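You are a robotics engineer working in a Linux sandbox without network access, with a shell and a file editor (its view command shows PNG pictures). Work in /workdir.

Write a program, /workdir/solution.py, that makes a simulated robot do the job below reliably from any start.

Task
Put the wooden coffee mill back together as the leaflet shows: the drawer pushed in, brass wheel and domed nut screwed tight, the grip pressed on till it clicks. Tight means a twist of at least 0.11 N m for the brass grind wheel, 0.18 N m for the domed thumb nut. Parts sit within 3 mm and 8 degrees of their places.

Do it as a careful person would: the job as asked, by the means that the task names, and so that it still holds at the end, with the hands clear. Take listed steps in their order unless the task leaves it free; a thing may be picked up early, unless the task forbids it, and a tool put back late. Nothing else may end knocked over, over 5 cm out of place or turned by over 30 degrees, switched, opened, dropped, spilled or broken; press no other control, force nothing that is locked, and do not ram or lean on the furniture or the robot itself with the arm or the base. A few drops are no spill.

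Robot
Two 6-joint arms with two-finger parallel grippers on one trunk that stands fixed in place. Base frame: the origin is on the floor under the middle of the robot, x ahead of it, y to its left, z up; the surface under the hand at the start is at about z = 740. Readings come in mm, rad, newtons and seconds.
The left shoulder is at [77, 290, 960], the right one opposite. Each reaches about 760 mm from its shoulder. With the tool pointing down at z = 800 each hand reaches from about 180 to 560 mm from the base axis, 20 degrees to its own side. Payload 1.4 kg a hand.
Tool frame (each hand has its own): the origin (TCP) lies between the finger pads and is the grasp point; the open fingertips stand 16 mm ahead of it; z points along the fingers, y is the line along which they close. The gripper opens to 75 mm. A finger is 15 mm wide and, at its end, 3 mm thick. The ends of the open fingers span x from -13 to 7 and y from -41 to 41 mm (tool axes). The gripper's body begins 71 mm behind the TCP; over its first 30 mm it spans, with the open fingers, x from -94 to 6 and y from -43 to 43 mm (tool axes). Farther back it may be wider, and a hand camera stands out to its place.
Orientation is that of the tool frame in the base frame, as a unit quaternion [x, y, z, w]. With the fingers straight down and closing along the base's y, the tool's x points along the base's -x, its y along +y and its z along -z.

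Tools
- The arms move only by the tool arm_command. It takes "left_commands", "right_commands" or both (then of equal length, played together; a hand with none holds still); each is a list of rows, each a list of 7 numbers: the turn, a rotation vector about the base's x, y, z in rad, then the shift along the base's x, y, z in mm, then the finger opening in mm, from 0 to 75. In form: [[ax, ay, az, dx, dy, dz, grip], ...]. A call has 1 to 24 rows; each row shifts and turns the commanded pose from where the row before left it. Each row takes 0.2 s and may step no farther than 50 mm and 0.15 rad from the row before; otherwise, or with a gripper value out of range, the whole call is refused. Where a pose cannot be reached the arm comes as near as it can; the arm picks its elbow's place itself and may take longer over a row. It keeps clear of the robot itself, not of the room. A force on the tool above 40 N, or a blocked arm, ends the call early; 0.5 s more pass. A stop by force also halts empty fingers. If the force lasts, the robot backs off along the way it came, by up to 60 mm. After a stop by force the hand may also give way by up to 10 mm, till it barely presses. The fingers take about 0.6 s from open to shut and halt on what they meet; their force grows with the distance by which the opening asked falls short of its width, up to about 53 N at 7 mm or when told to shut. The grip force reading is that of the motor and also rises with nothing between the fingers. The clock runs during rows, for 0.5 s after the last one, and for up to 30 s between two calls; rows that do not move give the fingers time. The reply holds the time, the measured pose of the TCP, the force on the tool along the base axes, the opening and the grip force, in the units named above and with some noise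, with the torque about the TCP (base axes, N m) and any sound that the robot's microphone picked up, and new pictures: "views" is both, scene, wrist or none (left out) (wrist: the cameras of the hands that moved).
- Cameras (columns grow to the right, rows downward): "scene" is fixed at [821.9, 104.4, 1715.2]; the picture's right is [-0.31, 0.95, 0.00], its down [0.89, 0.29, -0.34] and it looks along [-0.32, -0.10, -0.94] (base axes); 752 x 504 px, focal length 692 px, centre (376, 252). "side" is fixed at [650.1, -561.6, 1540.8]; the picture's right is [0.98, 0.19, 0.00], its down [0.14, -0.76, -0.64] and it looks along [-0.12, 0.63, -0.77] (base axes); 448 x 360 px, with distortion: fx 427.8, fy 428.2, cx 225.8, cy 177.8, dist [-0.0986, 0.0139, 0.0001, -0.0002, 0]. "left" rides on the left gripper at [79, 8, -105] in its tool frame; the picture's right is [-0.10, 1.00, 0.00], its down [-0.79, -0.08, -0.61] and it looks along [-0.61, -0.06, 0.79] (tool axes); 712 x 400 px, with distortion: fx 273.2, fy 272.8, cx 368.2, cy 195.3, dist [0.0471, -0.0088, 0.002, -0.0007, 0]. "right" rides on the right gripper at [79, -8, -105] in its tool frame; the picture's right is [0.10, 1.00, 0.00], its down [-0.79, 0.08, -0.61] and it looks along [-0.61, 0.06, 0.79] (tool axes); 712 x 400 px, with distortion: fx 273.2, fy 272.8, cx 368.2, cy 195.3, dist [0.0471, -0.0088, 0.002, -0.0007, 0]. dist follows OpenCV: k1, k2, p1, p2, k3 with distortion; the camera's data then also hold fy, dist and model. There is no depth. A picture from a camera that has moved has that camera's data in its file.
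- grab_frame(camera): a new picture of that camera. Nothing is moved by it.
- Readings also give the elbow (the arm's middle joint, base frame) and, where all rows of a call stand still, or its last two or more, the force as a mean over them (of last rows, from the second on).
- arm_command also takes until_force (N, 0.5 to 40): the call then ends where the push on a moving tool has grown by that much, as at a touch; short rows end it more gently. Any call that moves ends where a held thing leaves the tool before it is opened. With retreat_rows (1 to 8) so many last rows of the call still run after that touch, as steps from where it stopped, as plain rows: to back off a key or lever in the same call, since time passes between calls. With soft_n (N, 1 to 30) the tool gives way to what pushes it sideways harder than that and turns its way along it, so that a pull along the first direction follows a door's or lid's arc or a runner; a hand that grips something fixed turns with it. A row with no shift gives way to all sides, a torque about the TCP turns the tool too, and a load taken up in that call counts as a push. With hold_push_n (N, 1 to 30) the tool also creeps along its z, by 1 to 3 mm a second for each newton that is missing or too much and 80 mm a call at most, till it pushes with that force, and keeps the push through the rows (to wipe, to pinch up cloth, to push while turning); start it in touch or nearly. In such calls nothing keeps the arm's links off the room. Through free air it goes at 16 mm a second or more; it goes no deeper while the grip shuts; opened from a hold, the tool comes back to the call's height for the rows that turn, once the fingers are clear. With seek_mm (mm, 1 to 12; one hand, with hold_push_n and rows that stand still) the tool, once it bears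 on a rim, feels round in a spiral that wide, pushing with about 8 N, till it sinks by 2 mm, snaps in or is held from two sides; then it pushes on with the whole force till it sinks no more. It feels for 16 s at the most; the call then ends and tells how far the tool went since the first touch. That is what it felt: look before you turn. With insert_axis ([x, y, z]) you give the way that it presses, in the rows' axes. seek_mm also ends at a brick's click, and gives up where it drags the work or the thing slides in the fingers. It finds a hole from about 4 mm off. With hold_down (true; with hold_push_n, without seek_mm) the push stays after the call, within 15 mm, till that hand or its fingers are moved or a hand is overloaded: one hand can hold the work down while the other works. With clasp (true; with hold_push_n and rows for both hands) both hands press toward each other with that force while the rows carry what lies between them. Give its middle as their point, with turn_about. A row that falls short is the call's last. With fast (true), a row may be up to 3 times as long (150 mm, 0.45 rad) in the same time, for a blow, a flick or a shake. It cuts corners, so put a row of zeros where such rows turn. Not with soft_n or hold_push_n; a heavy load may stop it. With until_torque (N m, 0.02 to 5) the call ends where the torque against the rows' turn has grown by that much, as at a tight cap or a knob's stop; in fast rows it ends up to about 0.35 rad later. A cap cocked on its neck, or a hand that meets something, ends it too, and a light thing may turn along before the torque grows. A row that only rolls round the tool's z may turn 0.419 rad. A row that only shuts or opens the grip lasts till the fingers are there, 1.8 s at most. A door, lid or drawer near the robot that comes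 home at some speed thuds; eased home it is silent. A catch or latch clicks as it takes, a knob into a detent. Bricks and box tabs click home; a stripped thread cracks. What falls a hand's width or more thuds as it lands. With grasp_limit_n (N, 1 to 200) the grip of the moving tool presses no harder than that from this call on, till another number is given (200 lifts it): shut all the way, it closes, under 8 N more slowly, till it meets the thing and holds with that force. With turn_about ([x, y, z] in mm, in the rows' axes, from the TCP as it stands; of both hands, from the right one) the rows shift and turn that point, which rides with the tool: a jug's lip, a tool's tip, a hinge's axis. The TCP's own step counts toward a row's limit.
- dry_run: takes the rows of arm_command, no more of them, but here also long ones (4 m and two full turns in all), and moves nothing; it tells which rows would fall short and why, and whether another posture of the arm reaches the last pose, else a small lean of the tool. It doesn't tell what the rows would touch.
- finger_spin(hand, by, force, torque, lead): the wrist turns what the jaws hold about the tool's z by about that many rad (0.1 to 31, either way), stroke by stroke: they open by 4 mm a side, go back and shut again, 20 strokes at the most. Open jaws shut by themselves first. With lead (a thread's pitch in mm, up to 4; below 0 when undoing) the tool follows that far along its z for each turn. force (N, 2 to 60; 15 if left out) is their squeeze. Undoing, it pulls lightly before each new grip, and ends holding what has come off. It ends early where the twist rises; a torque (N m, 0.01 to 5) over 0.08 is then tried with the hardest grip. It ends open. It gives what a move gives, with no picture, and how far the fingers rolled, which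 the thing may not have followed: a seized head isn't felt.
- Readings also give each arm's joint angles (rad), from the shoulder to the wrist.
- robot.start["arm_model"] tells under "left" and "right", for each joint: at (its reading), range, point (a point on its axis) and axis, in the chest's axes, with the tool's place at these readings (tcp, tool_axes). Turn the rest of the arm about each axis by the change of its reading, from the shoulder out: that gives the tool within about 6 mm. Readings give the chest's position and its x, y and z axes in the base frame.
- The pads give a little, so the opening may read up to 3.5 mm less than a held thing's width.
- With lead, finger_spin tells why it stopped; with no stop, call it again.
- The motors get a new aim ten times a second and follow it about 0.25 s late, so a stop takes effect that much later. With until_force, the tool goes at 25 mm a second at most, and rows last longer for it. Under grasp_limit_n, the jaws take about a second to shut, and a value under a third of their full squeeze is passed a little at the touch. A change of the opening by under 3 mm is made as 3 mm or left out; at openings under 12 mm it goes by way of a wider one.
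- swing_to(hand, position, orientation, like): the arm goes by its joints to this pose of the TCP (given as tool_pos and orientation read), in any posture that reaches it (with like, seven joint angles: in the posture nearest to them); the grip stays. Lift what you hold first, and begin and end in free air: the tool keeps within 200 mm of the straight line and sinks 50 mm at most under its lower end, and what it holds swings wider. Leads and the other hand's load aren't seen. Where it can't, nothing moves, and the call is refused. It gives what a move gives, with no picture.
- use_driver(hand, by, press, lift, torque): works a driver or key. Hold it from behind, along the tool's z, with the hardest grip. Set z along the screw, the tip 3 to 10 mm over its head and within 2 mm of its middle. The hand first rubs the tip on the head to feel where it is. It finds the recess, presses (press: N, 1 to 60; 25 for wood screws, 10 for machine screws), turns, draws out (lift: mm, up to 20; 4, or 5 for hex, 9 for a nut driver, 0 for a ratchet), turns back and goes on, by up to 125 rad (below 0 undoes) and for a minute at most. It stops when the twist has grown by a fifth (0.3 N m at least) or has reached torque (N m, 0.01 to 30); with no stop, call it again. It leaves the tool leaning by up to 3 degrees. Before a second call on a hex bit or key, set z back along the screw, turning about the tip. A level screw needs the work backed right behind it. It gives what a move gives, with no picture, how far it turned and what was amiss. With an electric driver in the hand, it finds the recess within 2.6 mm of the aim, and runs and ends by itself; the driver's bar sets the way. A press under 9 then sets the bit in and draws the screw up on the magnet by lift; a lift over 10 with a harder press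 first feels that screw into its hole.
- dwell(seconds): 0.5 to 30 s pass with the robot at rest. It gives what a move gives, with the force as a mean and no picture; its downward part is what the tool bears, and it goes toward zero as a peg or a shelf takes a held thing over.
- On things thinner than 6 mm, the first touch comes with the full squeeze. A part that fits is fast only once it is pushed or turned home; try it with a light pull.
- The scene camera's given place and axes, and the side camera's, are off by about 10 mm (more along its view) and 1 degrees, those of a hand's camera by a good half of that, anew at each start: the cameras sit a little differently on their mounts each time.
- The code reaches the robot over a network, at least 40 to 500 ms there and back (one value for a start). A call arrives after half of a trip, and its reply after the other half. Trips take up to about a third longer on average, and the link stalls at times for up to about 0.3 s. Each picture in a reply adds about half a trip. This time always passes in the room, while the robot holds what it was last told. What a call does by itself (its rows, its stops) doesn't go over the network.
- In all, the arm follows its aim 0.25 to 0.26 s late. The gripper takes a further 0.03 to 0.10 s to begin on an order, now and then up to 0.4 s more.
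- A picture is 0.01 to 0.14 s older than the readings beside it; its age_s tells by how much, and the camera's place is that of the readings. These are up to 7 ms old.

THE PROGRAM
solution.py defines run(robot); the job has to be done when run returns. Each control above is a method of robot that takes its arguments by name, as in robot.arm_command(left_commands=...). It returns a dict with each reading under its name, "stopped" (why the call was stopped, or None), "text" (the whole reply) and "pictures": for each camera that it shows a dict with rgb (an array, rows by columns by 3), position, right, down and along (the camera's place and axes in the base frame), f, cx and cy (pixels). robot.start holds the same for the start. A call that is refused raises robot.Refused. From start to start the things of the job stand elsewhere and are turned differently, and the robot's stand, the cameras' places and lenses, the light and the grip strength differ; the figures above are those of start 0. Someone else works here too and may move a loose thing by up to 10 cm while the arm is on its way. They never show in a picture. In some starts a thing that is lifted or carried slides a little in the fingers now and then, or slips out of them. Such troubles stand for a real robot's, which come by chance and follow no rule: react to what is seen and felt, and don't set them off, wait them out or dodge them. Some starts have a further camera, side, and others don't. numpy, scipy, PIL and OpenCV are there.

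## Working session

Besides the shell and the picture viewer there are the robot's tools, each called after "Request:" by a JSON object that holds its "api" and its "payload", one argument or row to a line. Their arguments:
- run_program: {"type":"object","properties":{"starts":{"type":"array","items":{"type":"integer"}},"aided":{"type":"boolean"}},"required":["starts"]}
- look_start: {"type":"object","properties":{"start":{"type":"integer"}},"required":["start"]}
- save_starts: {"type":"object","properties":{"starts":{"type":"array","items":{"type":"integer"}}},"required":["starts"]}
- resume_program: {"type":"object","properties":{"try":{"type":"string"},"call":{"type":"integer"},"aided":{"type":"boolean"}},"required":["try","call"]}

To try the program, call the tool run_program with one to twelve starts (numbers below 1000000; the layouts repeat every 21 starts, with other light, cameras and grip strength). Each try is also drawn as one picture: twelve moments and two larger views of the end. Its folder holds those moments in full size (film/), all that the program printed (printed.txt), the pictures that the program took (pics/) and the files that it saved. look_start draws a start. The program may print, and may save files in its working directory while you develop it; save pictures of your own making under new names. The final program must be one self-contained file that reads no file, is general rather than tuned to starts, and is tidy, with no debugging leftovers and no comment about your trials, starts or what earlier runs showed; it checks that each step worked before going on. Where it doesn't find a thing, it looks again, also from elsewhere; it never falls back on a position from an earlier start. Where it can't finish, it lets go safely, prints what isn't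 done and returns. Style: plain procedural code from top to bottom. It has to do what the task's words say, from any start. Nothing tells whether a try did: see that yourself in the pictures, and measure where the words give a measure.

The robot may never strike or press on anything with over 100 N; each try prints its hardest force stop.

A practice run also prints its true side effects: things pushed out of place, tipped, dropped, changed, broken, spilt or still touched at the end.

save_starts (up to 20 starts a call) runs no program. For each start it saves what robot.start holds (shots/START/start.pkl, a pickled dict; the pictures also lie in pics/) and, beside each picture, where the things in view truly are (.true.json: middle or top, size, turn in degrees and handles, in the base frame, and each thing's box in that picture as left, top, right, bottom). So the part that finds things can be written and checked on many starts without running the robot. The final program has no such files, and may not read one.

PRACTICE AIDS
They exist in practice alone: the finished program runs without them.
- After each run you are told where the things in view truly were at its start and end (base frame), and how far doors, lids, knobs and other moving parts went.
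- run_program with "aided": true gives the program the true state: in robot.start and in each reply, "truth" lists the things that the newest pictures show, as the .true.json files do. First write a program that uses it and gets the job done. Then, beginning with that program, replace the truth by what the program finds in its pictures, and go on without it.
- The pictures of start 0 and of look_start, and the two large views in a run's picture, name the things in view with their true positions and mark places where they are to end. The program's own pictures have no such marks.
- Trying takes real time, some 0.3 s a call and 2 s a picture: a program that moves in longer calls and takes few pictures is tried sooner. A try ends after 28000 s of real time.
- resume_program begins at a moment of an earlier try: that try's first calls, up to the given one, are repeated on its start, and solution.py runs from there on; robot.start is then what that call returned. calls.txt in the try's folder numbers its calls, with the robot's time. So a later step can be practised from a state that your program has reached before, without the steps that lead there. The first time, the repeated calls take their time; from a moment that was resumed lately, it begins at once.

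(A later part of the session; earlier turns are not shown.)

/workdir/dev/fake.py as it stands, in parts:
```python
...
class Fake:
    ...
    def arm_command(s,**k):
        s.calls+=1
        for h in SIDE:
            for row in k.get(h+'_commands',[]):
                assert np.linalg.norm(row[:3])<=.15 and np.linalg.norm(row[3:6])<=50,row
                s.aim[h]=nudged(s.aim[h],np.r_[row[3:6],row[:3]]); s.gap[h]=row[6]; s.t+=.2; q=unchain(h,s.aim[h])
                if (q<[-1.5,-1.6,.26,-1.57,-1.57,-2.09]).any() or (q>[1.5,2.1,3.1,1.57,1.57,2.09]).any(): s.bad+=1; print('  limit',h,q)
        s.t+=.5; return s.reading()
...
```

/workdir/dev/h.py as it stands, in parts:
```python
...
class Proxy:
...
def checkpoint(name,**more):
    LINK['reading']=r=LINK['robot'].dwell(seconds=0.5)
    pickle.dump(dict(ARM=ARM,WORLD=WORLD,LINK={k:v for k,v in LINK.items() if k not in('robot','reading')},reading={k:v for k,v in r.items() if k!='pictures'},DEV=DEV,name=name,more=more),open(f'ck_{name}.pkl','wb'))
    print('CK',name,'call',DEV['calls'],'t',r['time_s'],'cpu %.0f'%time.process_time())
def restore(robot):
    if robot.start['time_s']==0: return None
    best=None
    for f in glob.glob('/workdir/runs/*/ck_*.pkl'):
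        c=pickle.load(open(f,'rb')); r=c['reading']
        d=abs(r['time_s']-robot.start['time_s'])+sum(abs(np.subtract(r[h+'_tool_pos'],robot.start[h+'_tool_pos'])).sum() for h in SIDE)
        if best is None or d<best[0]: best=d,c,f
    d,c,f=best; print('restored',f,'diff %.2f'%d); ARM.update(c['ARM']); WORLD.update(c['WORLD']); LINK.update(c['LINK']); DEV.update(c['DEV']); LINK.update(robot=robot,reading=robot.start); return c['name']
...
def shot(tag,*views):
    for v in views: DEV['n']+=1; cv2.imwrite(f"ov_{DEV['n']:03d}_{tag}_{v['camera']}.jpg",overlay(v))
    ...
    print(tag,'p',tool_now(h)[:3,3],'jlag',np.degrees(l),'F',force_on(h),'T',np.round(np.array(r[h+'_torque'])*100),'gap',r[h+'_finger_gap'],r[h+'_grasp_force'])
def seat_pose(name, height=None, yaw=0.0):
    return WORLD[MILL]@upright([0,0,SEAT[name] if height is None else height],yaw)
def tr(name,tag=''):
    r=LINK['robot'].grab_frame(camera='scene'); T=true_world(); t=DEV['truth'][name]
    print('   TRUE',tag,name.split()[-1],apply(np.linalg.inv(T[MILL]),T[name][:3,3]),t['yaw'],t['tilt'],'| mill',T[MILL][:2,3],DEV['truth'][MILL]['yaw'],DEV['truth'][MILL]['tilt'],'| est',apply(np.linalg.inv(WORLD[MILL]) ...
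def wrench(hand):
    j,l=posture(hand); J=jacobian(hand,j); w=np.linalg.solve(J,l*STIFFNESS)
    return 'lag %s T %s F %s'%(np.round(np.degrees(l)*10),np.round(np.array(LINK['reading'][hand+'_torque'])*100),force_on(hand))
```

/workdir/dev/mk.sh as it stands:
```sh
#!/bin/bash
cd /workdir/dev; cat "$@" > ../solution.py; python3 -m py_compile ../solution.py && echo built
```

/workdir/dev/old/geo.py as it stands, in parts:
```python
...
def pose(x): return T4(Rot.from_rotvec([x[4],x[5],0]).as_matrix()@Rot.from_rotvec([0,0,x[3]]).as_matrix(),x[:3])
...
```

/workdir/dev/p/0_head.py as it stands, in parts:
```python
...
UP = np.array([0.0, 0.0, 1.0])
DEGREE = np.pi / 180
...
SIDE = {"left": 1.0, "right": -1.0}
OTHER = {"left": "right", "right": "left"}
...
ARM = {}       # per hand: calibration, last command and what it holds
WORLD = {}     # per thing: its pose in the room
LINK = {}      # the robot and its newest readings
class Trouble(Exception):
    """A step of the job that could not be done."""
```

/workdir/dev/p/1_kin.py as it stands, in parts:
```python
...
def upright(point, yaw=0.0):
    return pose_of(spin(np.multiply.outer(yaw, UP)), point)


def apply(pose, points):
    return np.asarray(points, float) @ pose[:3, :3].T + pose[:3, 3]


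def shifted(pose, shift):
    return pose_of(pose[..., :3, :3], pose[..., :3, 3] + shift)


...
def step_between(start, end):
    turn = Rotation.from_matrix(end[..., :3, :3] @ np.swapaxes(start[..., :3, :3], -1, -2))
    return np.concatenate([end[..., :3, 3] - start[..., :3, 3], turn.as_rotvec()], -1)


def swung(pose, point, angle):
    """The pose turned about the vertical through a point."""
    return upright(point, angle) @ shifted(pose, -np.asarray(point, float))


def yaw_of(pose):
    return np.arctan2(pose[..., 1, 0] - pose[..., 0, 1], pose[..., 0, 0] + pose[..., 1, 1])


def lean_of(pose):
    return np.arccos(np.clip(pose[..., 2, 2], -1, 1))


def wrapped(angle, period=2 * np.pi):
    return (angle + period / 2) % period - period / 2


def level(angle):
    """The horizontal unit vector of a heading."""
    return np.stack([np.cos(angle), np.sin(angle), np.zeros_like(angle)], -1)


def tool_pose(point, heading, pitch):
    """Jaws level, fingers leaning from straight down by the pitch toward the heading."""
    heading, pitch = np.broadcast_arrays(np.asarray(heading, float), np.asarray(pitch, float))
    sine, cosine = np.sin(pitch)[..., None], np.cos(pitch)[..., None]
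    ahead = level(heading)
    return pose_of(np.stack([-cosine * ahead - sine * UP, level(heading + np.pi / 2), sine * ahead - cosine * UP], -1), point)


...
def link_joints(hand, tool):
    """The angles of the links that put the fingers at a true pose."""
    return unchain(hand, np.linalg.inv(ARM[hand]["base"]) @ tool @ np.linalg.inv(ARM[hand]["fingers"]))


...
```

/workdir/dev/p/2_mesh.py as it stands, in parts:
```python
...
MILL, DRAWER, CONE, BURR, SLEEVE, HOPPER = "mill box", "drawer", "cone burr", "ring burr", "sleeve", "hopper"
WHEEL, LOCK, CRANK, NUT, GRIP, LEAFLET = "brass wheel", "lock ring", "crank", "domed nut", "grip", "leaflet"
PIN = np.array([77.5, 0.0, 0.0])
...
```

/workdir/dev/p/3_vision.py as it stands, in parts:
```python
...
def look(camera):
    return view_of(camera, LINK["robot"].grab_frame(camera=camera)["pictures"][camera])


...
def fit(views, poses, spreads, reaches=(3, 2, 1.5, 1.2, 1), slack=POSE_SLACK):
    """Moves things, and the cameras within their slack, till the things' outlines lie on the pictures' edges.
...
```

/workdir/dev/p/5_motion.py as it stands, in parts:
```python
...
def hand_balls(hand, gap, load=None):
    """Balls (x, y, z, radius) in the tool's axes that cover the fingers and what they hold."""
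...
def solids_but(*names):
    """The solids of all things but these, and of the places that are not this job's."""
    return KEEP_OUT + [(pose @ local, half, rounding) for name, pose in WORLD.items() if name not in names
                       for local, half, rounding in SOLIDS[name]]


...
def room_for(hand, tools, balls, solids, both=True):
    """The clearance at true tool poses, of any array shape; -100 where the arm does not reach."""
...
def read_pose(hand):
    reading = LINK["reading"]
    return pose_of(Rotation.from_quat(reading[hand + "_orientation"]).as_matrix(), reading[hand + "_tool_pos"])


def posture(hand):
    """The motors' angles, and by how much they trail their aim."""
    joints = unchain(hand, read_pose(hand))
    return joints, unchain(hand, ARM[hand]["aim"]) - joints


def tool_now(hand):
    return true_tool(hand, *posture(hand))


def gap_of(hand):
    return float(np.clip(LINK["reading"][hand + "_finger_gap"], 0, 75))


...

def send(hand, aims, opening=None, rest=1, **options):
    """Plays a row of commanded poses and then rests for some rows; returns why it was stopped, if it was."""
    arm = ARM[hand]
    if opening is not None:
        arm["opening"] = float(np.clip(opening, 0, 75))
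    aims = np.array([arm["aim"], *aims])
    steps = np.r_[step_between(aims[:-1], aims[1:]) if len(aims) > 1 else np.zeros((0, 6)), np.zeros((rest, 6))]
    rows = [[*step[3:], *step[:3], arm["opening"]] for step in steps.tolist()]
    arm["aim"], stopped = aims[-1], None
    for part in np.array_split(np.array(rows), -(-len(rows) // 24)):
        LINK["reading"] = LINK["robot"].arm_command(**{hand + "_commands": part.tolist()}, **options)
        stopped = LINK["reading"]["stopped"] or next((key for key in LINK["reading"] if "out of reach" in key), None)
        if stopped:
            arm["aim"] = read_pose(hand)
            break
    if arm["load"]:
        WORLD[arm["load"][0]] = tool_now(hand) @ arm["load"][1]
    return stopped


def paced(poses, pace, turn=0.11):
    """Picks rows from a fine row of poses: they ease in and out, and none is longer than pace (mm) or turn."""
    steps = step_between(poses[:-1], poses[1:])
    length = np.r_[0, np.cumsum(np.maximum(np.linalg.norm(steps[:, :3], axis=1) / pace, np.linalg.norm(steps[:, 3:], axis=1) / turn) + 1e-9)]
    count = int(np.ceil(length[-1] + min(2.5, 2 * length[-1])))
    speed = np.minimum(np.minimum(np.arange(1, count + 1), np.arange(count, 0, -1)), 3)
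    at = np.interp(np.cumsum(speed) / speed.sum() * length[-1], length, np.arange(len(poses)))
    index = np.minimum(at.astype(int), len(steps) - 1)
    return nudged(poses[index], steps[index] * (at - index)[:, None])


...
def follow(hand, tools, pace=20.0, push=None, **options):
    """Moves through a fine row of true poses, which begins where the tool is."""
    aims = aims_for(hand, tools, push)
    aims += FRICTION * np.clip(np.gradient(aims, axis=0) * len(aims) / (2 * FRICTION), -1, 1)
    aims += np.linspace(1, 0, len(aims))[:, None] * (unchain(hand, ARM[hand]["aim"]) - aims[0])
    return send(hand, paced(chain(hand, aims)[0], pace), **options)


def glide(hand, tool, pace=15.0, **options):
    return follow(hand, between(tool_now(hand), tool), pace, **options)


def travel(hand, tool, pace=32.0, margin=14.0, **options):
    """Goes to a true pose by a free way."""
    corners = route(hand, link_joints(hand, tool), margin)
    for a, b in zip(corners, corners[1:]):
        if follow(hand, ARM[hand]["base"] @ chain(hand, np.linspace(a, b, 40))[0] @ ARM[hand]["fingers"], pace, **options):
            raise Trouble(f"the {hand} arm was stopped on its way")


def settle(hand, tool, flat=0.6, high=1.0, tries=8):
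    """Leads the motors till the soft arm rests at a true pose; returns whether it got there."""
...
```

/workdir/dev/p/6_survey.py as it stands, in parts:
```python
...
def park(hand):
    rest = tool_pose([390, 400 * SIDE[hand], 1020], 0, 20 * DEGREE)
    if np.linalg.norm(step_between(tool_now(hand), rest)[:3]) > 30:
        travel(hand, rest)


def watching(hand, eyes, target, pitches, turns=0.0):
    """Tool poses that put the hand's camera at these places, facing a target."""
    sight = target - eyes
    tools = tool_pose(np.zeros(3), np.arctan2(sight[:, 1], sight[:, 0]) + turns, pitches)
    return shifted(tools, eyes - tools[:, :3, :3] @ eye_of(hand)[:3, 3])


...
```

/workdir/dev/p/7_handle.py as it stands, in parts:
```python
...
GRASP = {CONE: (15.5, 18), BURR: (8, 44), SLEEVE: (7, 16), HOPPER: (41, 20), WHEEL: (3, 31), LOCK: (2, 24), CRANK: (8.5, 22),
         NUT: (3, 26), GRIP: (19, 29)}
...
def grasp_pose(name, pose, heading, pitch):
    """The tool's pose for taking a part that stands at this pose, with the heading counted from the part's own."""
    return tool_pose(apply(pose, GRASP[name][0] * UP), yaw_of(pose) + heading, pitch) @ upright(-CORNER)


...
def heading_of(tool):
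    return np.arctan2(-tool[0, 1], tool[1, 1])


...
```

Request:
{"api": "resume_program", "payload": {
  "try": "019_start1",
  "call": 272,
  "aided": true
}}

```text
start 1: the program ran to its end; ended at 840 s after 122 calls; force stops 0; side effects: moulin wheel is still touched; picture: runs/021_start1/film.png
truly, at the start (base frame, mm): table mill box middle [524.0, -15.0, 835.0], turned 87.0 degrees; cone burr middle [518.0, -150.0, 753.0], turned 118.0 degrees; ring burr middle [438.0, -157.0, 750.0], turned 74.0 degrees; white sleeve middle [528.0, -219.0, 751.0], turned 88.0 degrees; green hopper middle [437.0, -252.0, 764.0], turned 90.0 degrees; red lock ring middle [446.0, 145.0, 744.0], turned 80.0 degrees; black crank middle [547.0, 153.0, 751.0], turned 66.0 degrees; grounds tray middle [655.0, -159.0, 759.0], turned 21.0 degrees; brass grind wheel middle [458.0, 93.0, 746.0], turned 105.0 degrees; domed thumb nut middle [679.0, 117.0, 751.0], turned 68.0 degrees; wooden crank grip middle [734.0, 121.0, 759.0], turned 99.0 degrees; leaflet middle [261.0, -620.0, 873.0], turned 90.0 degrees; blue clock rim middle [490.0, -415.0, 749.0], turned 90.0 degrees; deck board middle [380.0, 730.0, 747.0], turned 180.0 degrees; tide clock case middle [515.0, -620.0, 760.0], turned 90.0 degrees
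truly, at the end (base frame, mm): table mill box middle [524.0, -15.0, 835.0], turned 87.0 degrees; ring burr middle [524.0, -14.0, 835.0], turned 102.0 degrees; white sleeve middle [524.0, -15.0, 862.0], turned 140.0 degrees; green hopper middle [523.0, -14.0, 855.0], turned 95.0 degrees; red lock ring middle [446.0, 145.0, 744.0], turned 80.0 degrees; black crank middle [547.0, 153.0, 751.0], turned 66.0 degrees; grounds tray middle [655.0, -159.0, 759.0], turned 21.0 degrees; brass grind wheel middle [524.0, -15.0, 887.0], turned 128.0 degrees; domed thumb nut middle [679.0, 117.0, 751.0], turned 68.0 degrees; wooden crank grip middle [734.0, 121.0, 759.0], turned 99.0 degrees; leaflet middle [269.0, 2.0, 873.0], turned 88.0 degrees; blue clock rim middle [490.0, -415.0, 749.0], turned 90.0 degrees; leaflet middle [261.0, -620.0, 873.0], turned 90.0 degrees; red clock hand middle [633.0, -393.0, 746.0], turned 160.0 degrees; tide clock case middle [515.0, -620.0, 760.0], turned 90.0 degrees; clock cell middle [644.0, -485.0, 755.0], turned 90.0 degrees
restored /workdir/runs/019_start1/ck_wheel_on.pkl diff 0.50
17 (6.7, 31.8) z 140.9 lag [  0.  21. -30.  26.  -6.   4.] T [-5.  5.  6.] F [ 0.   0.7 -0.4]
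   TRUE  wheel [ -0.   0. 142.] 129.0 0 | mill [524. -15.] 87.0 0 | est [  1.5  -0.7 151.1]
18 (7.3, 30.9) z 141.2 lag [ -1.  23. -32.  27.  -5.   3.] T [-2. -3.  6.] F [-0.7  0.5  1.1]
   TRUE  wheel [ -0.   0. 142.] 26.0 0 | mill [524. -15.] 87.0 0 | est [  1.5  -0.7 151.1]
CK wheel_run call 355 t 738.6 cpu 1
19 (9.2, 31.5) z 140.8 lag [ -1.  24. -33.  26.  -6.   5.] T [-1.  5.  5.] F [ 0.   0.8 -0.4]
   TRUE  wheel [ -0.   0. 141.] -65.0 0 | mill [524. -15.] 87.0 0 | est [  1.5  -0.7 151.1]
20 (8.4, 31.5) z 140.2 lag [  0.  24. -34.  25.  -6.   4.] T [-2.  6.  0.] F [-0.6  1.  -0.5]
   TRUE  wheel [ -0.   0. 141.] -154.0 0 | mill [524. -15.] 87.0 0 | est [  1.5  -0.7 151.1]
21 (9.6, 31.5) z 140.0 lag [ -2.  23. -29.  19.  -9.   4.] T [1. 0. 1.] F [0.8 0.9 0.2]
   TRUE  wheel [ -0.   0. 141.] 143.0 0 | mill [524. -15.] 87.0 0 | est [  1.5  -0.7 151.1]
22 (7.1, 31.8) z 138.5 lag [ -3.  23. -29.  12. -11.   4.] T [0. 4. 4.] F [-0.5  1.3  0.8]
   TRUE  wheel [ -0.   0. 141.] 140.0 0 | mill [524. -15.] 87.0 0 | est [  1.5  -0.7 151.1]
23 (6.5, 31.8) z 138.4 lag [ -2.  25. -35.  22.  -7.   5.] T [-4.  1.  6.] F [-1.   1.4 -0.6]
   TRUE  wheel [ -0.   0. 141.] 138.0 0 | mill [524. -15.] 87.0 0 | est [  1.5  -0.7 151.1]
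24 (6.9, 31.8) z 138.1 lag [ -0.  25. -36.  26. -10.   6.] T [-2.  1. -1.] F [-0.4  0.3  0.4]
   TRUE  wheel [ -0.   0. 141.] 138.0 0 | mill [524. -15.] 87.0 0 | est [  1.5  -0.7 151.1]
25 (6.4, 31.8) z 137.5 lag [ -1.  27. -40.  24. -11.   5.] T [-2.  4.  7.] F [-1.1  1.3  0.5]
   TRUE  wheel [ -0.   0. 141.] 128.0 0 | mill [524. -15.] 87.0 0 | est [  1.5  -0.7 151.1]
26 (6.6, 31.2) z 137.1 lag [ -4.  23. -27.   1. -17.   1.] T [ 3. -4.  0.] F [0.6 1.1 1.4]
   TRUE  wheel [ -0.   0. 141.] 128.0 0 | mill [524. -15.] 87.0 0 | est [  1.5  -0.7 151.1]
{'name': 'brass grind wheel', 'centre': [524.0, -15.0, 887.0], 'size': [32.0, 32.0, 12.0], 'yaw': 128.0, 'tilt': 0, 'foot_top_z': [881.0, 893.0]}
CK wheel_down call 394 t 840.1 cpu 1
```

```bash
cd /workdir/dev; cat > e10.py <<'EOF'
def arc(name, z0, z1, h0, h1, pitch):
    s=np.linspace(0,1,30)
    return np.array([grasp_pose(name,seat_pose(name,z0+(z1-z0)*k),h0+(h1-h0)*k-yaw_of(WORLD[MILL]),pitch) for k in s])
def lg(hand,tag):
    d=step_between(ARM[hand]['aim'],read_pose(hand)); print(tag,d[:3],np.degrees(d[3:]),wrench(hand),'j',np.round(posture(hand)[0]*100))
def run(robot):
    robot=Proxy(robot); done=restore(robot); name=WHEEL; hand='left'; pitch=38*DEGREE
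    lg(hand,'begin')
    park('right')
    T=tool_now(hand); axis=WORLD[MILL][:3,3]
    tools=np.array([swung(T,axis,a) for a in np.linspace(0,-50*DEGREE,20)])
    follow(hand,tools,push=np.r_[0,0,-2,0,0,0]); lg(hand,'first')
    ARM[hand]['load']=None
    z=149.5
    for k in range(4):
        send(hand,[],GRASP[name][1]+12,rest=2); lg(hand,'open')
        follow(hand,arc(name,z,z,heading_of(tool_now(hand)),20*DEGREE,pitch)); lg(hand,'back')
        send(hand,[],0,rest=6,grasp_limit_n=8)
        follow(hand,arc(name,z,z-0.4,20*DEGREE,-80*DEGREE,pitch),push=np.r_[0,0,-1,0,0,0],rest=0); lg(hand,'turn')
        z=max(z-0.41,140)
    print(LINK['reading']['text'][:300])
EOF
./mk.sh p/*.py h.py e10.py; sed -n 272,282p ../runs/021_start1/calls.txt | cut -c1-200
```

```text
built
272 475.1 s dwell
273 478.8 s arm_command
274 482.2 s arm_command
275 483.3 s arm_command
276 488.0 s arm_command
277 490.6 s arm_command
278 495.1 s arm_command
279 496.3 s arm_command
280 501.0 s arm_command
281 503.6 s arm_command
282 508.1 s arm_command
```

Request:
{"api": "resume_program", "payload": {
  "try": "019_start1",
  "call": 272,
  "aided": true
}}

```text
start 1: the program ran to its end; ended at 534 s after 18 calls; force stops 0; side effects: moulin wheel is still touched; picture: runs/022_start1/film.png
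truly, at the start (base frame, mm): table mill box middle [524.0, -15.0, 835.0], turned 87.0 degrees; cone burr middle [518.0, -150.0, 753.0], turned 118.0 degrees; ring burr middle [438.0, -157.0, 750.0], turned 74.0 degrees; white sleeve middle [528.0, -219.0, 751.0], turned 88.0 degrees; green hopper middle [437.0, -252.0, 764.0], turned 90.0 degrees; red lock ring middle [446.0, 145.0, 744.0], turned 80.0 degrees; black crank middle [547.0, 153.0, 751.0], turned 66.0 degrees; grounds tray middle [655.0, -159.0, 759.0], turned 21.0 degrees; brass grind wheel middle [458.0, 93.0, 746.0], turned 105.0 degrees; domed thumb nut middle [679.0, 117.0, 751.0], turned 68.0 degrees; wooden crank grip middle [734.0, 121.0, 759.0], turned 99.0 degrees; leaflet middle [261.0, -620.0, 873.0], turned 90.0 degrees; blue clock rim middle [490.0, -415.0, 749.0], turned 90.0 degrees; deck board middle [380.0, 730.0, 747.0], turned 180.0 degrees; tide clock case middle [515.0, -620.0, 760.0], turned 90.0 degrees
truly, at the end (base frame, mm): table mill box middle [524.0, -15.0, 835.0], turned 87.0 degrees; ring burr middle [525.0, -15.0, 835.0], turned 102.0 degrees; white sleeve middle [525.0, -15.0, 862.0], turned 139.0 degrees; green hopper middle [525.0, -15.0, 855.0], turned 88.0 degrees; red lock ring middle [446.0, 145.0, 744.0], turned 80.0 degrees; black crank middle [547.0, 153.0, 751.0], turned 66.0 degrees; grounds tray middle [655.0, -159.0, 759.0], turned 21.0 degrees; brass grind wheel middle [524.0, -15.0, 894.0], turned 55.0 degrees; domed thumb nut middle [679.0, 117.0, 751.0], turned 68.0 degrees; wooden crank grip middle [734.0, 121.0, 759.0], turned 99.0 degrees; leaflet middle [269.0, 2.0, 873.0], turned 88.0 degrees; blue clock rim middle [490.0, -415.0, 749.0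], turned 90.0 degrees; leaflet middle [261.0, -620.0, 873.0], turned 90.0 degrees; red clock hand middle [633.0, -393.0, 746.0], turned 160.0 degrees; tide clock case middle [515.0, -620.0, 760.0], turned 90.0 degrees; clock cell middle [644.0, -485.0, 755.0], turned 90.0 degrees
restored /workdir/runs/019_start1/ck_wheel_on.pkl diff 0.50
begin [-1.4  0.2  7.1] [-0.  -0.1  0.1] lag [  1.   7.   5. -11.  -2.   2.] T [3. 2. 0.] F [-1.9  1.2  3.4] j [-60.  66. 136.  38.   2.   1.]
first [ 1.9 -3.9  8.2] [-0.6 -1.2 -0.1] lag [ 3.  6.  4.  5. -2.  2.] T [-4.  4.  0.] F [ 2.5 -0.7  0.9] j [-48.  88.  93.  85. -59.  85.]
open [ 0.7 -1.4  4.5] [-0.1 -0.4  0.2] lag [ 2.  2.  5. -2. -2.  3.] T [-3. -2.  3.] F [-1.2  0.7  0. ] j [-48.  89.  93.  86. -59.  85.]
back [ 0.5 -0.2  2.9] [-0.  -0.1 -0. ] lag [-0. -4. 13. -9. -0. -1.] T [-3.  1. -4.] F [ 2.4 -2.6  0.5] j [-72. 103.  61. 113.  56. -92.]
turn [ 1.3 -0.1  6.2] [ 0.  -1.4  0.9] lag [  2.  17. -20.  19. -11.   8.] T [-2.  4.  6.] F [-0.2  0.8  0.8] j [-50.  89.  90.  88. -49.  81.]
open [-0.4  0.9  2.2] [ 0.4 -0.5  0.3] lag [ 1.  7. -7.  3. -7.  1.] T [1. 0. 0.] F [-2.   1.1 -0.3] j [-50.  90.  88.  91. -50.  82.]
back [-0.9  0.9  3.5] [ 0.1 -0.1  0. ] lag [ 0.  4.  1. -4. -1. -0.] T [ 1. -2. -1.] F [-0.3  1.1  0.5] j [-72. 101.  64. 112.  57. -92.]
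turn [1.5 0.3 4. ] [ 0.1 -0.8  0.4] lag [ 1.  7. -5.  6. -6.  2.] T [-1.  2.  4.] F [-1.4  0.5  0. ] j [-49.  90.  88.  90. -50.  82.]
open [1.  0.4 1.5] [-0.  -0.7  0.5] lag [  0.   9. -14.  13.  -5.   4.] T [ 3.  3. -3.] F [ 0.9 -0.1  0.3] j [-49.  90.  89.  89. -50.  81.]
back [-0.7  1.   1.8] [-0.3  0.  -0.1] lag [ -1.   9. -13.   6.   3.  -1.] T [-2.  0.  1.] F [ 0.4  0.8 -1.2] j [-71. 100.  66. 110.  56. -92.]
turn [1.  0.9 3.2] [-0.  -0.8  0.7] lag [  0.  12. -15.  14.  -6.   6.] T [-1. -5.  2.] F [-0.3  0.9  0.7] j [-49.  89.  90.  89. -50.  81.]
open [0.3 1.  0.8] [ 0.  -0.6  0.5] lag [  0.  10. -18.  14.  -5.   3.] T [-1.  1.  1.] F [ 0.8 -0.6  0.2] j [-49.  90.  90.  89. -50.  82.]
back [-1.   0.8  2.9] [-0.3  0.  -0.1] lag [ -1.   9. -10.   3.   3.  -1.] T [-2.  1. -4.] F [-0.9  1.   0.1] j [-71. 100.  66. 110.  56. -92.]
turn [1.4 0.4 6.8] [-0.3 -1.   0.8] lag [  0.  15. -14.  13.  -6.   7.] T [0. 4. 0.] F [-1.4  0.2  0.2] j [-49.  89.  90.  89. -50.  81.]
time_s: 533.8
left_tool_pos: [524.9, -9.8, 909.4]
left_orientation: [0.617, 0.714, -0.204, 0.26]
left_force: [-1.4, 0.2, 0.2]
left_torque: [0.0, 0.04, 0.0]
left_finger_gap: 30.9
left_grasp_force: 5.0
left_joint angles: [0.494, 0.89, 0.0, 0.895, 0.887, 1.066, -0.81]
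left_elbow: [258.1, 193.0, 1125.9]
```

```bash
cd /workdir/dev; cat > e11.py <<'EOF'
def arc(name, z0, z1, h0, h1, pitch):
    s=np.linspace(0,1,30)
    return np.array([grasp_pose(name,seat_pose(name,z0+(z1-z0)*k),h0+(h1-h0)*k-yaw_of(WORLD[MILL]),pitch) for k in s])
def lg(hand,tag):
    d=step_between(ARM[hand]['aim'],read_pose(hand)); print(tag,d[:3],np.degrees(d[3:]),wrench(hand),'head %.1f'%np.degrees(heading_of(tool_now(hand))))
def run(robot):
    robot=Proxy(robot); done=restore(robot); name=WHEEL; hand='left'; pitch=38*DEGREE
    z=143
    send(hand,[],GRASP[name][1]+12,rest=2)
    glide(hand,shifted(tool_now(hand),6*UP),4)
    follow(hand,arc(name,z,z,heading_of(tool_now(hand)),-20*DEGREE,pitch)); lg(hand,'back')
    A=ARM[hand]['aim']
    LINK['reading']=robot.swing_to(hand=hand,position=A[:3,3].tolist(),orientation=Rotation.from_matrix(A[:3,:3]).as_quat().tolist()); lg(hand,'swung')
    send(hand,[],0,rest=6,grasp_limit_n=200); lg(hand,'shut'); print(LINK['reading']['text'][:420])
    for k in range(14):
        send(hand,[swung(ARM[hand]['aim'],WORLD[MILL][:3,3],-1.5*DEGREE)],rest=3); lg(hand,k)
        if k%3==1: tr(name)
EOF
./mk.sh p/*.py h.py e11.py
```

```text
built
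```

Request:
{"api": "resume_program", "payload": {
  "try": "021_start1",
  "call": 394,
  "aided": true
}}

```text
start 1: the program ran to its end; ended at 871 s after 24 calls; force stops 0; side effects: moulin wheel is still touched; picture: runs/023_start1/film.png
truly, at the start (base frame, mm): table mill box middle [524.0, -15.0, 835.0], turned 87.0 degrees; cone burr middle [518.0, -150.0, 753.0], turned 118.0 degrees; ring burr middle [438.0, -157.0, 750.0], turned 74.0 degrees; white sleeve middle [528.0, -219.0, 751.0], turned 88.0 degrees; green hopper middle [437.0, -252.0, 764.0], turned 90.0 degrees; red lock ring middle [446.0, 145.0, 744.0], turned 80.0 degrees; black crank middle [547.0, 153.0, 751.0], turned 66.0 degrees; grounds tray middle [655.0, -159.0, 759.0], turned 21.0 degrees; brass grind wheel middle [458.0, 93.0, 746.0], turned 105.0 degrees; domed thumb nut middle [679.0, 117.0, 751.0], turned 68.0 degrees; wooden crank grip middle [734.0, 121.0, 759.0], turned 99.0 degrees; leaflet middle [261.0, -620.0, 873.0], turned 90.0 degrees; blue clock rim middle [490.0, -415.0, 749.0], turned 90.0 degrees; deck board middle [380.0, 730.0, 747.0], turned 180.0 degrees; tide clock case middle [515.0, -620.0, 760.0], turned 90.0 degrees
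truly, at the end (base frame, mm): table mill box middle [524.0, -15.0, 835.0], turned 87.0 degrees; ring burr middle [524.0, -14.0, 835.0], turned 102.0 degrees; white sleeve middle [524.0, -15.0, 862.0], turned 140.0 degrees; green hopper middle [523.0, -14.0, 855.0], turned 95.0 degrees; red lock ring middle [446.0, 145.0, 744.0], turned 80.0 degrees; black crank middle [547.0, 153.0, 751.0], turned 66.0 degrees; grounds tray middle [655.0, -159.0, 759.0], turned 21.0 degrees; brass grind wheel middle [524.0, -15.0, 887.0], turned 128.0 degrees; domed thumb nut middle [679.0, 117.0, 751.0], turned 68.0 degrees; wooden crank grip middle [734.0, 121.0, 759.0], turned 99.0 degrees; leaflet middle [269.0, 2.0, 873.0], turned 88.0 degrees; blue clock rim middle [490.0, -415.0, 749.0], turned 90.0 degrees; leaflet middle [261.0, -620.0, 873.0], turned 90.0 degrees; red clock hand middle [633.0, -393.0, 746.0], turned 160.0 degrees; tide clock case middle [515.0, -620.0, 760.0], turned 90.0 degrees; clock cell middle [644.0, -485.0, 755.0], turned 90.0 degrees
 [-0.  -0.   0.9] head -19.7
time_s: 849.9
left_tool_pos: [520.1, -15.5, 905.9]
left_orientation: [0.178, 0.926, -0.056, 0.328]
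left_force: [-0.7, -0.1, 1.0]
left_mean force: [-0.02, -0.01, 0.9]
left_torque: [-0.05, 0.04, -0.03]
left_finger_gap: 30.9
left_grasp_force: 54.3
left_joint angles: [0.637, 0.726, 0.0, 1.227, 0.529, 1.745, 0.199]
left_elbow: [216.9, 183.9, 1157.0]
right_tool_pos: [392.2, -400.8, 1025.7]
right_orientation: [0.014, 0.983,
0 [1.  1.5 1.9] [-0.1 -0.2  1.4] lag [-0.  1.  2. -3. -9. 11.] T [ 8. -5. 27.] F [-0.9 -0.3  0.2] head -19.8
1 [1.1 1.6 1.8] [-0.3 -0.4  2.6] lag [  1.   2.  -1.   0. -17.  22.] T [ 2.  0. 33.] F [-1.   0.5  0.4] head -20.2
   TRUE  wheel [ -0.   0. 141.] 128.0 0 | mill [524. -15.] 87.0 0 | est [  1.5  -0.7 151.1]
2 [1.5 1.3 1.8] [-0.3 -0.1  2.5] lag [  1.  -1.   5.  -4. -15.  21.] T [-1.  1. 33.] F [-0.6 -0.1  0.1] head -21.8
3 [2.  0.9 2. ] [-0.2 -0.1  2.2] lag [  0.  -2.   7.  -5. -13.  18.] T [-5.  3. 24.] F [ 0.5 -0.7  0.7] head -23.6
4 [2.3 1.  2. ] [-0.6 -0.6  2.2] lag [  0.   4.  -6.   9. -13.  18.] T [ 0. -2. 23.] F [ 0.9 -1.   1. ] head -25.1
   TRUE  wheel [ -0.   0. 141.] 128.0 0 | mill [524. -15.] 87.0 0 | est [  1.5  -0.7 151.1]
5 [2.3 0.8 1.9] [-0.6 -0.5  1.9] lag [ -0.   3.  -4.   8. -11.  16.] T [-10.   3.  21.] F [-0.5  0.4  0.6] head -26.8
6 [2.4 0.2 1.8] [-0.4 -0.6  1.3] lag [ 0.  2. -3.  8. -8. 10.] T [-7.  0.  7.] F [0.4 0.  0.3] head -29.0
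7 [2.6 0.2 1.9] [-0.3 -0.6  1.4] lag [  0.   1.   0.   5. -10.  11.] T [-4.  2.  3.] F [ 0.1  0.2 -0. ] head -30.4
   TRUE  wheel [ -0.   0. 141.] 128.0 0 | mill [524. -15.] 87.0 0 | est [  1.5  -0.7 151.1]
8 [2.7 0.1 1.8] [-0.3 -0.5  0.9] lag [-1. -0.  2.  4. -5.  6.] T [-7.  1.  1.] F [-0.8  1.2  0.6] head -32.3
9 [2.9 0.2 1.9] [-0.2 -0.5  1.3] lag [ 0. -0.  2.  3. -9.  9.] T [-9. -2.  8.] F [-0.8  0.6  0.4] head -33.5
10 [3.1 0.4 1.8] [-0.2 -0.4  1.6] lag [ -0.  -1.   4.   2. -10.  12.] T [-5. -1. 13.] F [-0.6  0.4  0. ] head -34.7
   TRUE  wheel [ -0.   0. 141.] 128.0 0 | mill [524. -15.] 87.0 0 | est [  1.5  -0.7 151.1]
11 [3.1 0.8 1.8] [-0.2 -0.3  2. ] lag [  0.  -1.   3.   2. -12.  15.] T [-1. -4. 28.] F [-1.   0.7  0.1] head -35.8
12 [3.3 1.2 2.1] [-0.2 -0.1  2.4] lag [ -0.  -2.   7.  -2. -14.  19.] T [ 6. -4. 34.] F [-0.3 -0.9  0. ] head -36.8
13 [3.4 1.  2. ] [-0.3 -0.3  3.1] lag [  1.   0.   2.   4. -19.  26.] T [ 5. -2. 45.] F [-1.2 -0.5  0.7] head -37.6
   TRUE  wheel [ -0.   0. 141.] 128.0 0 | mill [524. -15.] 87.0 0 | est [  1.5  -0.7 151.1]
```

```bash
cd /workdir/dev; python3 - <<'EOF'
s=open('p/5_motion.py').read()
old=s[s.index("def send("):s.index("def paced(")]
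new='''def send(hand, aims, opening=None, rest=1, **options):
    """Sets the fingers, plays a row of commanded poses and rests for some rows; returns why it was stopped, if it was."""
    arm = ARM[hand]
    aims = np.array([arm["aim"], *aims])
    steps = np.r_[step_between(aims[:-1], aims[1:]) if len(aims) > 1 else np.zeros((0, 6)), np.zeros((rest, 6))]
    if opening is not None:
        arm["opening"], steps = float(np.clip(opening, 0, 75)), np.r_[np.zeros((1, 6)), steps]
    rows = [[*step[3:], *step[:3], arm["opening"]] for step in steps.tolist()]
    arm["aim"], stopped = aims[-1], None
    for part in np.array_split(np.array(rows), -(-len(rows) // 24)):
        LINK["reading"] = LINK["robot"].arm_command(**{hand + "_commands": part.tolist()}, **options)
        stopped = LINK["reading"]["stopped"] or next((key for key in LINK["reading"] if "out of reach" in key), None)
        if stopped:
            arm["aim"] = read_pose(hand)
            break
    if arm["load"]:
        WORLD[arm["load"][0]] = tool_now(hand) @ arm["load"][1]
    return stopped


'''
s=s.replace(old,new); open('p/5_motion.py','w').write(s)
s=open('h.py').read()
s=s[:s.index("def seat_pose(")]+s[s.index("def tr("):]
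open('h.py','w').write(s)
EOF
cat > p/7_handle.py <<'EOF'
# ---------------------------------------------------------------- taking and placing

CORNER = np.array([5.0, 0.0, 15.0])  # the lowest point of leaning fingers, in the tool's axes
# Per part: how far above its foot that corner takes it, and its width there.
GRASP = {CONE: (15.5, 18), BURR: (8, 44), SLEEVE: (7, 16), HOPPER: (41, 20), WHEEL: (3, 31), LOCK: (2, 24), CRANK: (8.5, 22),
         NUT: (3, 26), GRIP: (19, 29)}
# Per part: how high its foot stands on the mill when it is just set on, and when it is home.
SET_ON = {CONE: 85.0, BURR: 85.0, SLEEVE: 111.0, HOPPER: 91.0, WHEEL: 151.0, LOCK: 153.6, CRANK: 162.0, NUT: 186.0, GRIP: 173.0}
HOME = {**SET_ON, WHEEL: 141.0, NUT: 178.0, GRIP: 169.4}
SPINDLE_TOP, PIN_TOP, THREAD_PITCH = 190.0, 184.0, 1.5
TWIST = {WHEEL: 0.2, NUT: 0.28}  # N m
HEADINGS, PITCHES = np.meshgrid(np.arange(0, 360, 5) * DEGREE, np.arange(26, 57, 3) * DEGREE)
STANDING = np.r_[8, 8, 0.3, 1e-3, 1e-3, 0.1]
IN_HAND = np.r_[3, 3, 3, np.full(3, 3 * DEGREE)]


def seat_pose(name, height, turn=0.0):
    """A part's pose at some height over its seat, turned from the way the mill stands."""
    x, y = apply(WORLD[CRANK], PIN)[:2] if name == GRIP else WORLD[MILL][:2, 3]
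    return upright([x, y, WORLD[MILL][2, 3] + height], yaw_of(WORLD[MILL]) + turn)


def height_of(name):
    return WORLD[name][2, 3] - WORLD[MILL][2, 3]


def tip_for(name):
    return PIN_TOP if name == GRIP else SPINDLE_TOP


def heading_of(tool):
    return np.arctan2(-tool[0, 1], tool[1, 1])


def grasp_pose(name, pose, heading, pitch):
    """The tool's pose for taking a part that stands at this pose, with the heading counted from the part's own."""
    return tool_pose(apply(pose, GRASP[name][0] * UP), yaw_of(pose) + heading, pitch) @ upright(-CORNER)


def tool_for(hand, pose):
    """The tool's pose that puts the held part at this pose."""
    return pose @ np.linalg.inv(ARM[hand]["load"][1])


def ease_of(hand, name, pose, lifts):
    """For each pitch and heading, how well the hand can hold a part at this pose and at some heights above it."""
    tools = grasp_pose(name, pose, HEADINGS, PITCHES)
    balls, solids = hand_balls(hand, GRASP[name][1] + 14), solids_but(name)
    room = np.min([room_for(hand, shifted(tools, lift * UP), balls, solids, False) for lift in lifts], axis=0)
    links = link_joints(hand, tools)
    ease = np.minimum(room, 6) * 3 + np.minimum(room, 20) - 8 * (links[..., 4] ** 2 + links[..., 5] ** 2) - 60 * (PITCHES - 0.72) ** 2
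    ease += 0.03 * SIDE[hand] * pose[1, 3]
    if name == HOPPER:
        ease -= 30 * np.sin(HEADINGS) ** 2 + 1000 * (abs(np.sin(HEADINGS)) > 0.55)
    return np.where(room > 1, ease, -1000 + room)


def choose_grasp(name):
    """The hand, its pose for taking a part, and how that part is then best turned on its seat."""
    turns = {CRANK: [0], HOPPER: [0, 36]}.get(name, range(72))
    best = None
    for hand in SIDE:
        taking = ease_of(hand, name, WORLD[name], (0, 40))
        placing = ease_of(hand, name, seat_pose(name, SET_ON[name]), (0, tip_for(name) + 22 - SET_ON[name]))
        if name in TWIST:
            placing = np.min([np.roll(placing, step, axis=1) for step in range(15)], axis=0)
        ease = np.array([taking + np.roll(placing, -turn, axis=1) for turn in turns])
        turn, row, column = np.unravel_index(ease.argmax(), ease.shape)
        if best is None or ease.max() > best[0]:
            best = (ease.max(), hand, grasp_pose(name, WORLD[name], HEADINGS[row, column], PITCHES[row, column]), HEADINGS[0, turns[turn]])
    if best[0] < -500:
        raise Trouble(f"no hand can take the {name}")
    return best[1:]


def refit(views, spreads, reaches=(5, 4, 3, 2, 1.5, 1.2)):
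    """Updates the poses of some things from pictures; returns the least share of an outline that was found."""
    spreads = {name: spread * [1, 1, 1, 1, 1, 1 if name in (MILL, DRAWER, HOPPER, CRANK, LEAFLET) else 0.01] for name, spread in spreads.items()}
    poses, quality, _ = fit(views, {name: WORLD[name] for name in spreads}, spreads, reaches)
    WORLD.update(poses)
    return min(share for share, _ in quality.values())


def take(hand, name, tool):
    """Picks a standing part up, after a close look at where it stands."""
    arm, hold = ARM[hand], np.linalg.inv(tool) @ WORLD[name]
    park(OTHER[hand])
    travel(hand, shifted(tool, 40 * UP), opening=75, rest=2)
    view = look(hand)
    refit([view], {name: STANDING * [0.3, 0.3, 1, 1, 1, 1]})
    shot('take', view)
    tool = WORLD[name] @ np.linalg.inv(hold)
    glide(hand, shifted(tool, 4 * UP), 10, opening=GRASP[name][1] + 14)
    glide(hand, tool, 3)
    settle(hand, tool, 1.0, 1.0, 4)
    send(hand, [], 0, rest=2, grasp_limit_n=200)
    print('   shut', (tool_now(hand) - tool)[:3, 3], gap_of(hand))
    arm["load"] = name, np.linalg.inv(tool_now(hand)) @ WORLD[name]
    glide(hand, shifted(tool, 40 * UP), 12)


def watch(hand, target, across):
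    """Brings the hand's camera to where it sees a target from nearby, at about a right angle to a heading."""
    random = np.random.default_rng(2)
    bearings, slopes = random.uniform(-np.pi, np.pi, 1500), random.uniform(5, 40, 1500) * DEGREE
    distances = random.uniform(190, 280, 1500)
    eyes = target + distances[:, None] * (np.sin(slopes)[:, None] * UP - np.cos(slopes)[:, None] * level(bearings))
    tools = watching(hand, eyes, target, np.pi / 2 - slopes - random.uniform(18, 36, 1500) * DEGREE)
    links = link_joints(hand, tools)
    merit = (np.minimum(room_for(hand, tools, hand_balls(hand, 75), solids_but()), 45) - 60 * np.cos(bearings - across) ** 2
             - 0.1 * distances - 20 * abs(slopes - 0.3) - 8 * (links[:, 4] ** 2 + links[:, 5] ** 2))
    travel(hand, tools[merit.argmax()], opening=75, rest=2)


def inspect_hold(hand):
    """Finds, with both hand cameras, how the held part sits in the fingers and where its seat is."""
    name = ARM[hand]["load"][0]
    views = [look(hand), look(OTHER[hand])]
    before = WORLD[name]
    spreads = {name: IN_HAND, MILL: STANDING * [0.1, 0.1, 1, 1, 1, 0.1]}
    if name == GRIP:
        spreads[CRANK] = np.r_[0.7, 0.7, 0.7, 0.01, 0.01, 0.05]
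    share = refit(views, spreads)
    ARM[hand]["load"] = name, np.linalg.inv(tool_now(hand)) @ WORLD[name]
    d = step_between(before, WORLD[name]); print('   hold', name, '%.2f' % share, d[:3], 'off axis', (WORLD[name] - seat_pose(name, 0))[:3, 3], 'lean %.1f' % np.degrees(lean_of(WORLD[name])))
    shot('hold', *views)
    return share


def lower(hand, name, turn):
    """Lets the held part down over the spindle or the pin, as far as it goes; returns whether it is set on."""
    tip, floor = tip_for(name), SET_ON[name]
    heights = np.r_[tip + 1.5, np.arange(tip - 6, floor, -10), floor - 2]
    for height in heights[heights < height_of(name)]:
        glide(hand, tool_for(hand, seat_pose(name, height, turn)), 4)
        print('    %.0f' % height, (WORLD[name] - seat_pose(name, height))[:3, 3], end='')
        if height_of(name) > height + 4:
            break
    print()
    return height_of(name) < floor + 3


def set_on(hand, name, turn):
    """Carries the held part to the mill and sets it on."""
    tip = tip_for(name)
    travel(hand, tool_for(hand, seat_pose(name, tip + 24, turn)), 20)
    glide(hand, tool_for(hand, seat_pose(name, tip + 9, turn)), 6)
    watch(OTHER[hand], seat_pose(name, tip - 15)[:3, 3], heading_of(tool_now(hand)))
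    for attempt in range(4):
        inspect_hold(hand)
        glide(hand, tool_for(hand, seat_pose(name, height_of(name) - 3, turn)), 3)
        if lower(hand, name, turn):
            return
        glide(hand, shifted(tool_now(hand), 9 * UP), 4)
    raise Trouble(f"the {name} does not go on")


def let_go(hand, name):
    """Opens the fingers and lifts them clear of the part."""
    ARM[hand]["load"] = None
    send(hand, [], GRASP[name][1] + 11)
    tool = tool_now(hand)
    glide(hand, shifted(tool, max(WORLD[MILL][2, 3] + 205 - apply(tool, CORNER)[2], 28) * UP), 14)


# ---------------------------------------------------------------- screwing

def stroke(name, height, headings, pitch):
    """Tool poses round a part on the spindle, from one heading in the room to another."""
    return grasp_pose(name, seat_pose(name, height + 2), np.linspace(*headings, 30) - yaw_of(WORLD[MILL]), pitch)


def widest_stroke(hand, name):
    """The pitch and the two headings between which the hand turns a part on the spindle."""
    easy = ease_of(hand, name, seat_pose(name, HOME[name] + 2), (0, 12))
    for steps in range(21, 7, -1):
        span = np.min([np.roll(easy, step, axis=1) for step in range(steps + 1)], axis=0) - 30 * PITCHES
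        if span.max() > -500:
            row, column = np.unravel_index(span.argmax(), span.shape)
            first = wrapped(HEADINGS[row, column] + yaw_of(WORLD[MILL]))
            return PITCHES[row, column], first, first - steps * HEADINGS[0, 1]
    raise Trouble(f"the {hand} hand has no room to turn the {name}")


def twist(hand, name):
    """Turns the gripped part slowly with the hardest grip; returns whether its twist stopped the hand."""
    send(hand, [], 0, rest=2, grasp_limit_n=200)
    aims = [swung(ARM[hand]["aim"], WORLD[MILL][:3, 3], -step * DEGREE) for step in range(1, 21)]
    h0 = heading_of(tool_now(hand))
    stopped = send(hand, aims, until_torque=TWIST[name])
    print('   twist %.1f' % np.degrees(heading_of(tool_now(hand)) - h0), wrench(hand))
    return stopped


def screw(hand, name):
    """Runs a part that is set on down its thread with a grip that slips, then tightens it."""
    park(OTHER[hand])
    tool = tool_now(hand)
    follow(hand, np.array([swung(tool, WORLD[MILL][:3, 3], angle) for angle in np.linspace(0, -65 * DEGREE, 20)]), push=np.r_[-2 * UP, 0, 0, 0])
    tr(name, 'first')
    ARM[hand]["load"] = None
    pitch, first, last = widest_stroke(hand, name)
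    print('   strokes', np.degrees([pitch, first, last]))
    height = SET_ON[name] - 1.5
    for count in range(45):
        follow(hand, stroke(name, height, (heading_of(tool_now(hand)), first), pitch), opening=GRASP[name][1] + 12)
        near = height < HOME[name] + 2
        follow(hand, stroke(name, height, (first, last + 22 * DEGREE * near), pitch), opening=0, grasp_limit_n=9)
        if near and twist(hand, name):
            tr(name, 'tight %d' % count)
            WORLD[name] = seat_pose(name, HOME[name])
            return
        if name == NUT: tr(name, count)
        height = max(height - THREAD_PITCH * (first - last) / (2 * np.pi), HOME[name])
    raise Trouble(f"the {name} does not get tight")


EOF
cat > e12.py <<'EOF'
def put(name):
    hand,tool,turn=choose_grasp(name)
    print(name,hand,'heading %.0f pitch %.0f'%(np.degrees(heading_of(tool)),np.degrees(np.arccos(-tool[2,2]))),'cpu %.0f'%time.process_time())
    take(hand,name,tool); set_on(hand,name,turn); tr(name); return hand,turn
def run(robot):
    robot=Proxy(robot); done=restore(robot); hand='left'
    screw(hand,WHEEL); let_go(hand,WHEEL); tr(HOPPER); checkpoint('wheel')
    for name in (LOCK,CRANK):
        hand,turn=put(name); let_go(hand,name); WORLD[name]=seat_pose(name,HOME[name],turn); tr(name); checkpoint(name.split()[0])
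    hand,turn=put(NUT); checkpoint('nut_on')
EOF
./mk.sh p/*.py h.py e12.py
```

```text
built
```

Request:
{"api": "resume_program", "payload": {
  "try": "019_start1",
  "call": 272,
  "aided": true
}}

```text
start 1: the program crashed; ended at 1107 s after 184 calls; force stops 0; side effects: moulin crank is still touched; picture: runs/024_start1/film.png
truly, at the start (base frame, mm): table mill box middle [524.0, -15.0, 835.0], turned 87.0 degrees; cone burr middle [518.0, -150.0, 753.0], turned 118.0 degrees; ring burr middle [438.0, -157.0, 750.0], turned 74.0 degrees; white sleeve middle [528.0, -219.0, 751.0], turned 88.0 degrees; green hopper middle [437.0, -252.0, 764.0], turned 90.0 degrees; red lock ring middle [446.0, 145.0, 744.0], turned 80.0 degrees; black crank middle [547.0, 153.0, 751.0], turned 66.0 degrees; grounds tray middle [655.0, -159.0, 759.0], turned 21.0 degrees; brass grind wheel middle [458.0, 93.0, 746.0], turned 105.0 degrees; domed thumb nut middle [679.0, 117.0, 751.0], turned 68.0 degrees; wooden crank grip middle [734.0, 121.0, 759.0], turned 99.0 degrees; leaflet middle [261.0, -620.0, 873.0], turned 90.0 degrees; blue clock rim middle [490.0, -415.0, 749.0], turned 90.0 degrees; deck board middle [380.0, 730.0, 747.0], turned 180.0 degrees; tide clock case middle [515.0, -620.0, 760.0], turned 90.0 degrees
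truly, at the end (base frame, mm): table mill box middle [526.0, -11.0, 835.0], turned 90.0 degrees; cone burr middle [526.0, -10.0, 838.0], turned 145.0 degrees; ring burr middle [526.0, -10.0, 835.0], turned 104.0 degrees; white sleeve middle [526.0, -10.0, 862.0], turned 142.0 degrees; green hopper middle [525.0, -10.0, 855.0], turned 90.0 degrees; red lock ring middle [494.0, 206.0, 744.0], turned 69.0 degrees; black crank middle [527.0, 20.0, 954.0], turned 88.0 degrees; grounds tray middle [655.0, -159.0, 759.0], turned 21.0 degrees; brass grind wheel middle [526.0, -11.0, 887.0], turned 131.0 degrees; domed thumb nut middle [679.0, 117.0, 751.0], turned 68.0 degrees; wooden crank grip middle [734.0, 121.0, 759.0], turned 99.0 degrees; leaflet middle [270.0, 3.0, 873.0], turned 88.0 degrees; blue clock rim middle [490.0, -415.0, 749.0], turned 90.0 degrees; red clock hand middle [633.0, -393.0, 746.0], turned 160.0 degrees
hardest press of base, trunk or arm so far': '37 N'}
   [430] {'hardest press of base, trunk or arm so far': '37 N'}
   [431] {'hardest press of base, trunk or arm so far': '37 N'}
   [432] {'hardest press of base, trunk or arm so far': '37 N'}
   hold crank 0.72 [ 0.8 -0.4  0.3] off axis [  0.7  -0.8 201.1] lean 0.6
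   [435] {'hardest press of base, trunk or arm so far': '37 N'}
   [436] {'hardest press of base, trunk or arm so far': '37 N'}
    192 [ 0.1 -1.1 -0.2]   [437] {'hardest press of base, trunk or arm so far': '37 N'}
    184 [ 3.  -4.1  6.4]
   [438] {'hardest press of base, trunk or arm so far': '37 N'}
   hold crank 0.73 [0.6 0.2 0. ] off axis [  3.5  -5.5 201. ] lean 1.5
   [441] {'hardest press of base, trunk or arm so far': '37 N'}
   [442] {'hardest press of base, trunk or arm so far': '37 N'}
    192 [-0.3 -1.8  2.3]   [443] {'hardest press of base, trunk or arm so far': '37 N'}
    184 [ 2.1 -3.4  6.1]
   [444] {'hardest press of base, trunk or arm so far': '37 N'}
   hold crank 0.75 [-0.5  0.3  0.1] off axis [  2.   -5.7 200.1] lean 1.3
   [447] {'hardest press of base, trunk or arm so far': '37 N'}
   [448] {'hardest press of base, trunk or arm so far': '37 N'}
    192 [-0.6 -1.9  2.6]   [449] {'hardest press of base, trunk or arm so far': '37 N'}
    184 [ 2.3 -2.6  6. ]
   [450] {'hardest press of base, trunk or arm so far': '37 N'}
   hold crank 0.74 [0.1 0.3 0.5] off axis [  3.   -4.2 203.4] lean 1.5
   [453] {'hardest press of base, trunk or arm so far': '37 N'}
   [454] {'hardest press of base, trunk or arm so far': '37 N'}
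    192 [ 0.1 -0.  -0.7]   [455] {'hardest press of base, trunk or arm so far': '37 N'}
    184 [ 1.7 -3.7  6.6]
   [456] {'hardest press of base, trunk or arm so far': '37 N'}
Traceback (most recent call last):
  File "solution.py", line 1242, in run
    hand,turn=put(name); let_go(hand,name); WORLD[name]=seat_pose(name,HOME[name],turn); tr(name); checkpoint(name.split()[0])
              ~~~^^^^^^
  File "solution.py", line 1237, in put
    take(hand,name,tool); set_on(hand,name,turn); tr(name); return hand,turn
                          ~~~~~~^^^^^^^^^^^^^^^^
  File "solution.py", line 1110, in set_on
    raise Trouble(f"the {name} does not go on")
<run_path>.Trouble: the crank does not go on
```

```bash
cd /workdir; cut -c1-210 runs/024_start1/printed.txt | head -22
```

```text
restored /workdir/runs/019_start1/ck_wheel_on.pkl diff 0.50
   [274] STOP stopped in row 14 (left hand): the arm was blocked (upper arm on something outside); the commanded pose is now the measured one
   [274] {'the left upper arm leant on something, up to 40 N': '', 'hardest press of base, trunk or arm so far': '37 N'}
   TRUE first wheel [  0.   1. 150.] 66.0 1 | mill [525. -11.] 90.0 0 | est [  5.9  -1.  151.4]
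   strokes [ 38.   17.7 -87.3]
   [276] {'the left upper arm leant on something, up to 12 N': '', 'hardest press of base, trunk or arm so far': '37 N'}
   [277] {'hardest press of base, trunk or arm so far': '37 N'}
   [278] {'hardest press of base, trunk or arm so far': '37 N'}
   [279] {'hardest press of base, trunk or arm so far': '37 N'}
   [280] {'hardest press of base, trunk or arm so far': '37 N'}
   [281] {'hardest press of base, trunk or arm so far': '37 N'}
   [282] {'hardest press of base, trunk or arm so far': '37 N'}
   [283] {'hardest press of base, trunk or arm so far': '37 N'}
   [284] {'hardest press of base, trunk or arm so far': '37 N'}
   [285] {'hardest press of base, trunk or arm so far': '37 N'}
   [286] {'hardest press of base, trunk or arm so far': '37 N'}
   [287] {'hardest press of base, trunk or arm so far': '37 N'}
   [288] {'hardest press of base, trunk or arm so far': '37 N'}
   [289] {'hardest press of base, trunk or arm so far': '37 N'}
   [290] {'hardest press of base, trunk or arm so far': '37 N'}
   [291] {'hardest press of base, trunk or arm so far': '37 N'}
   [292] {'hardest press of base, trunk or arm so far': '37 N'}
```

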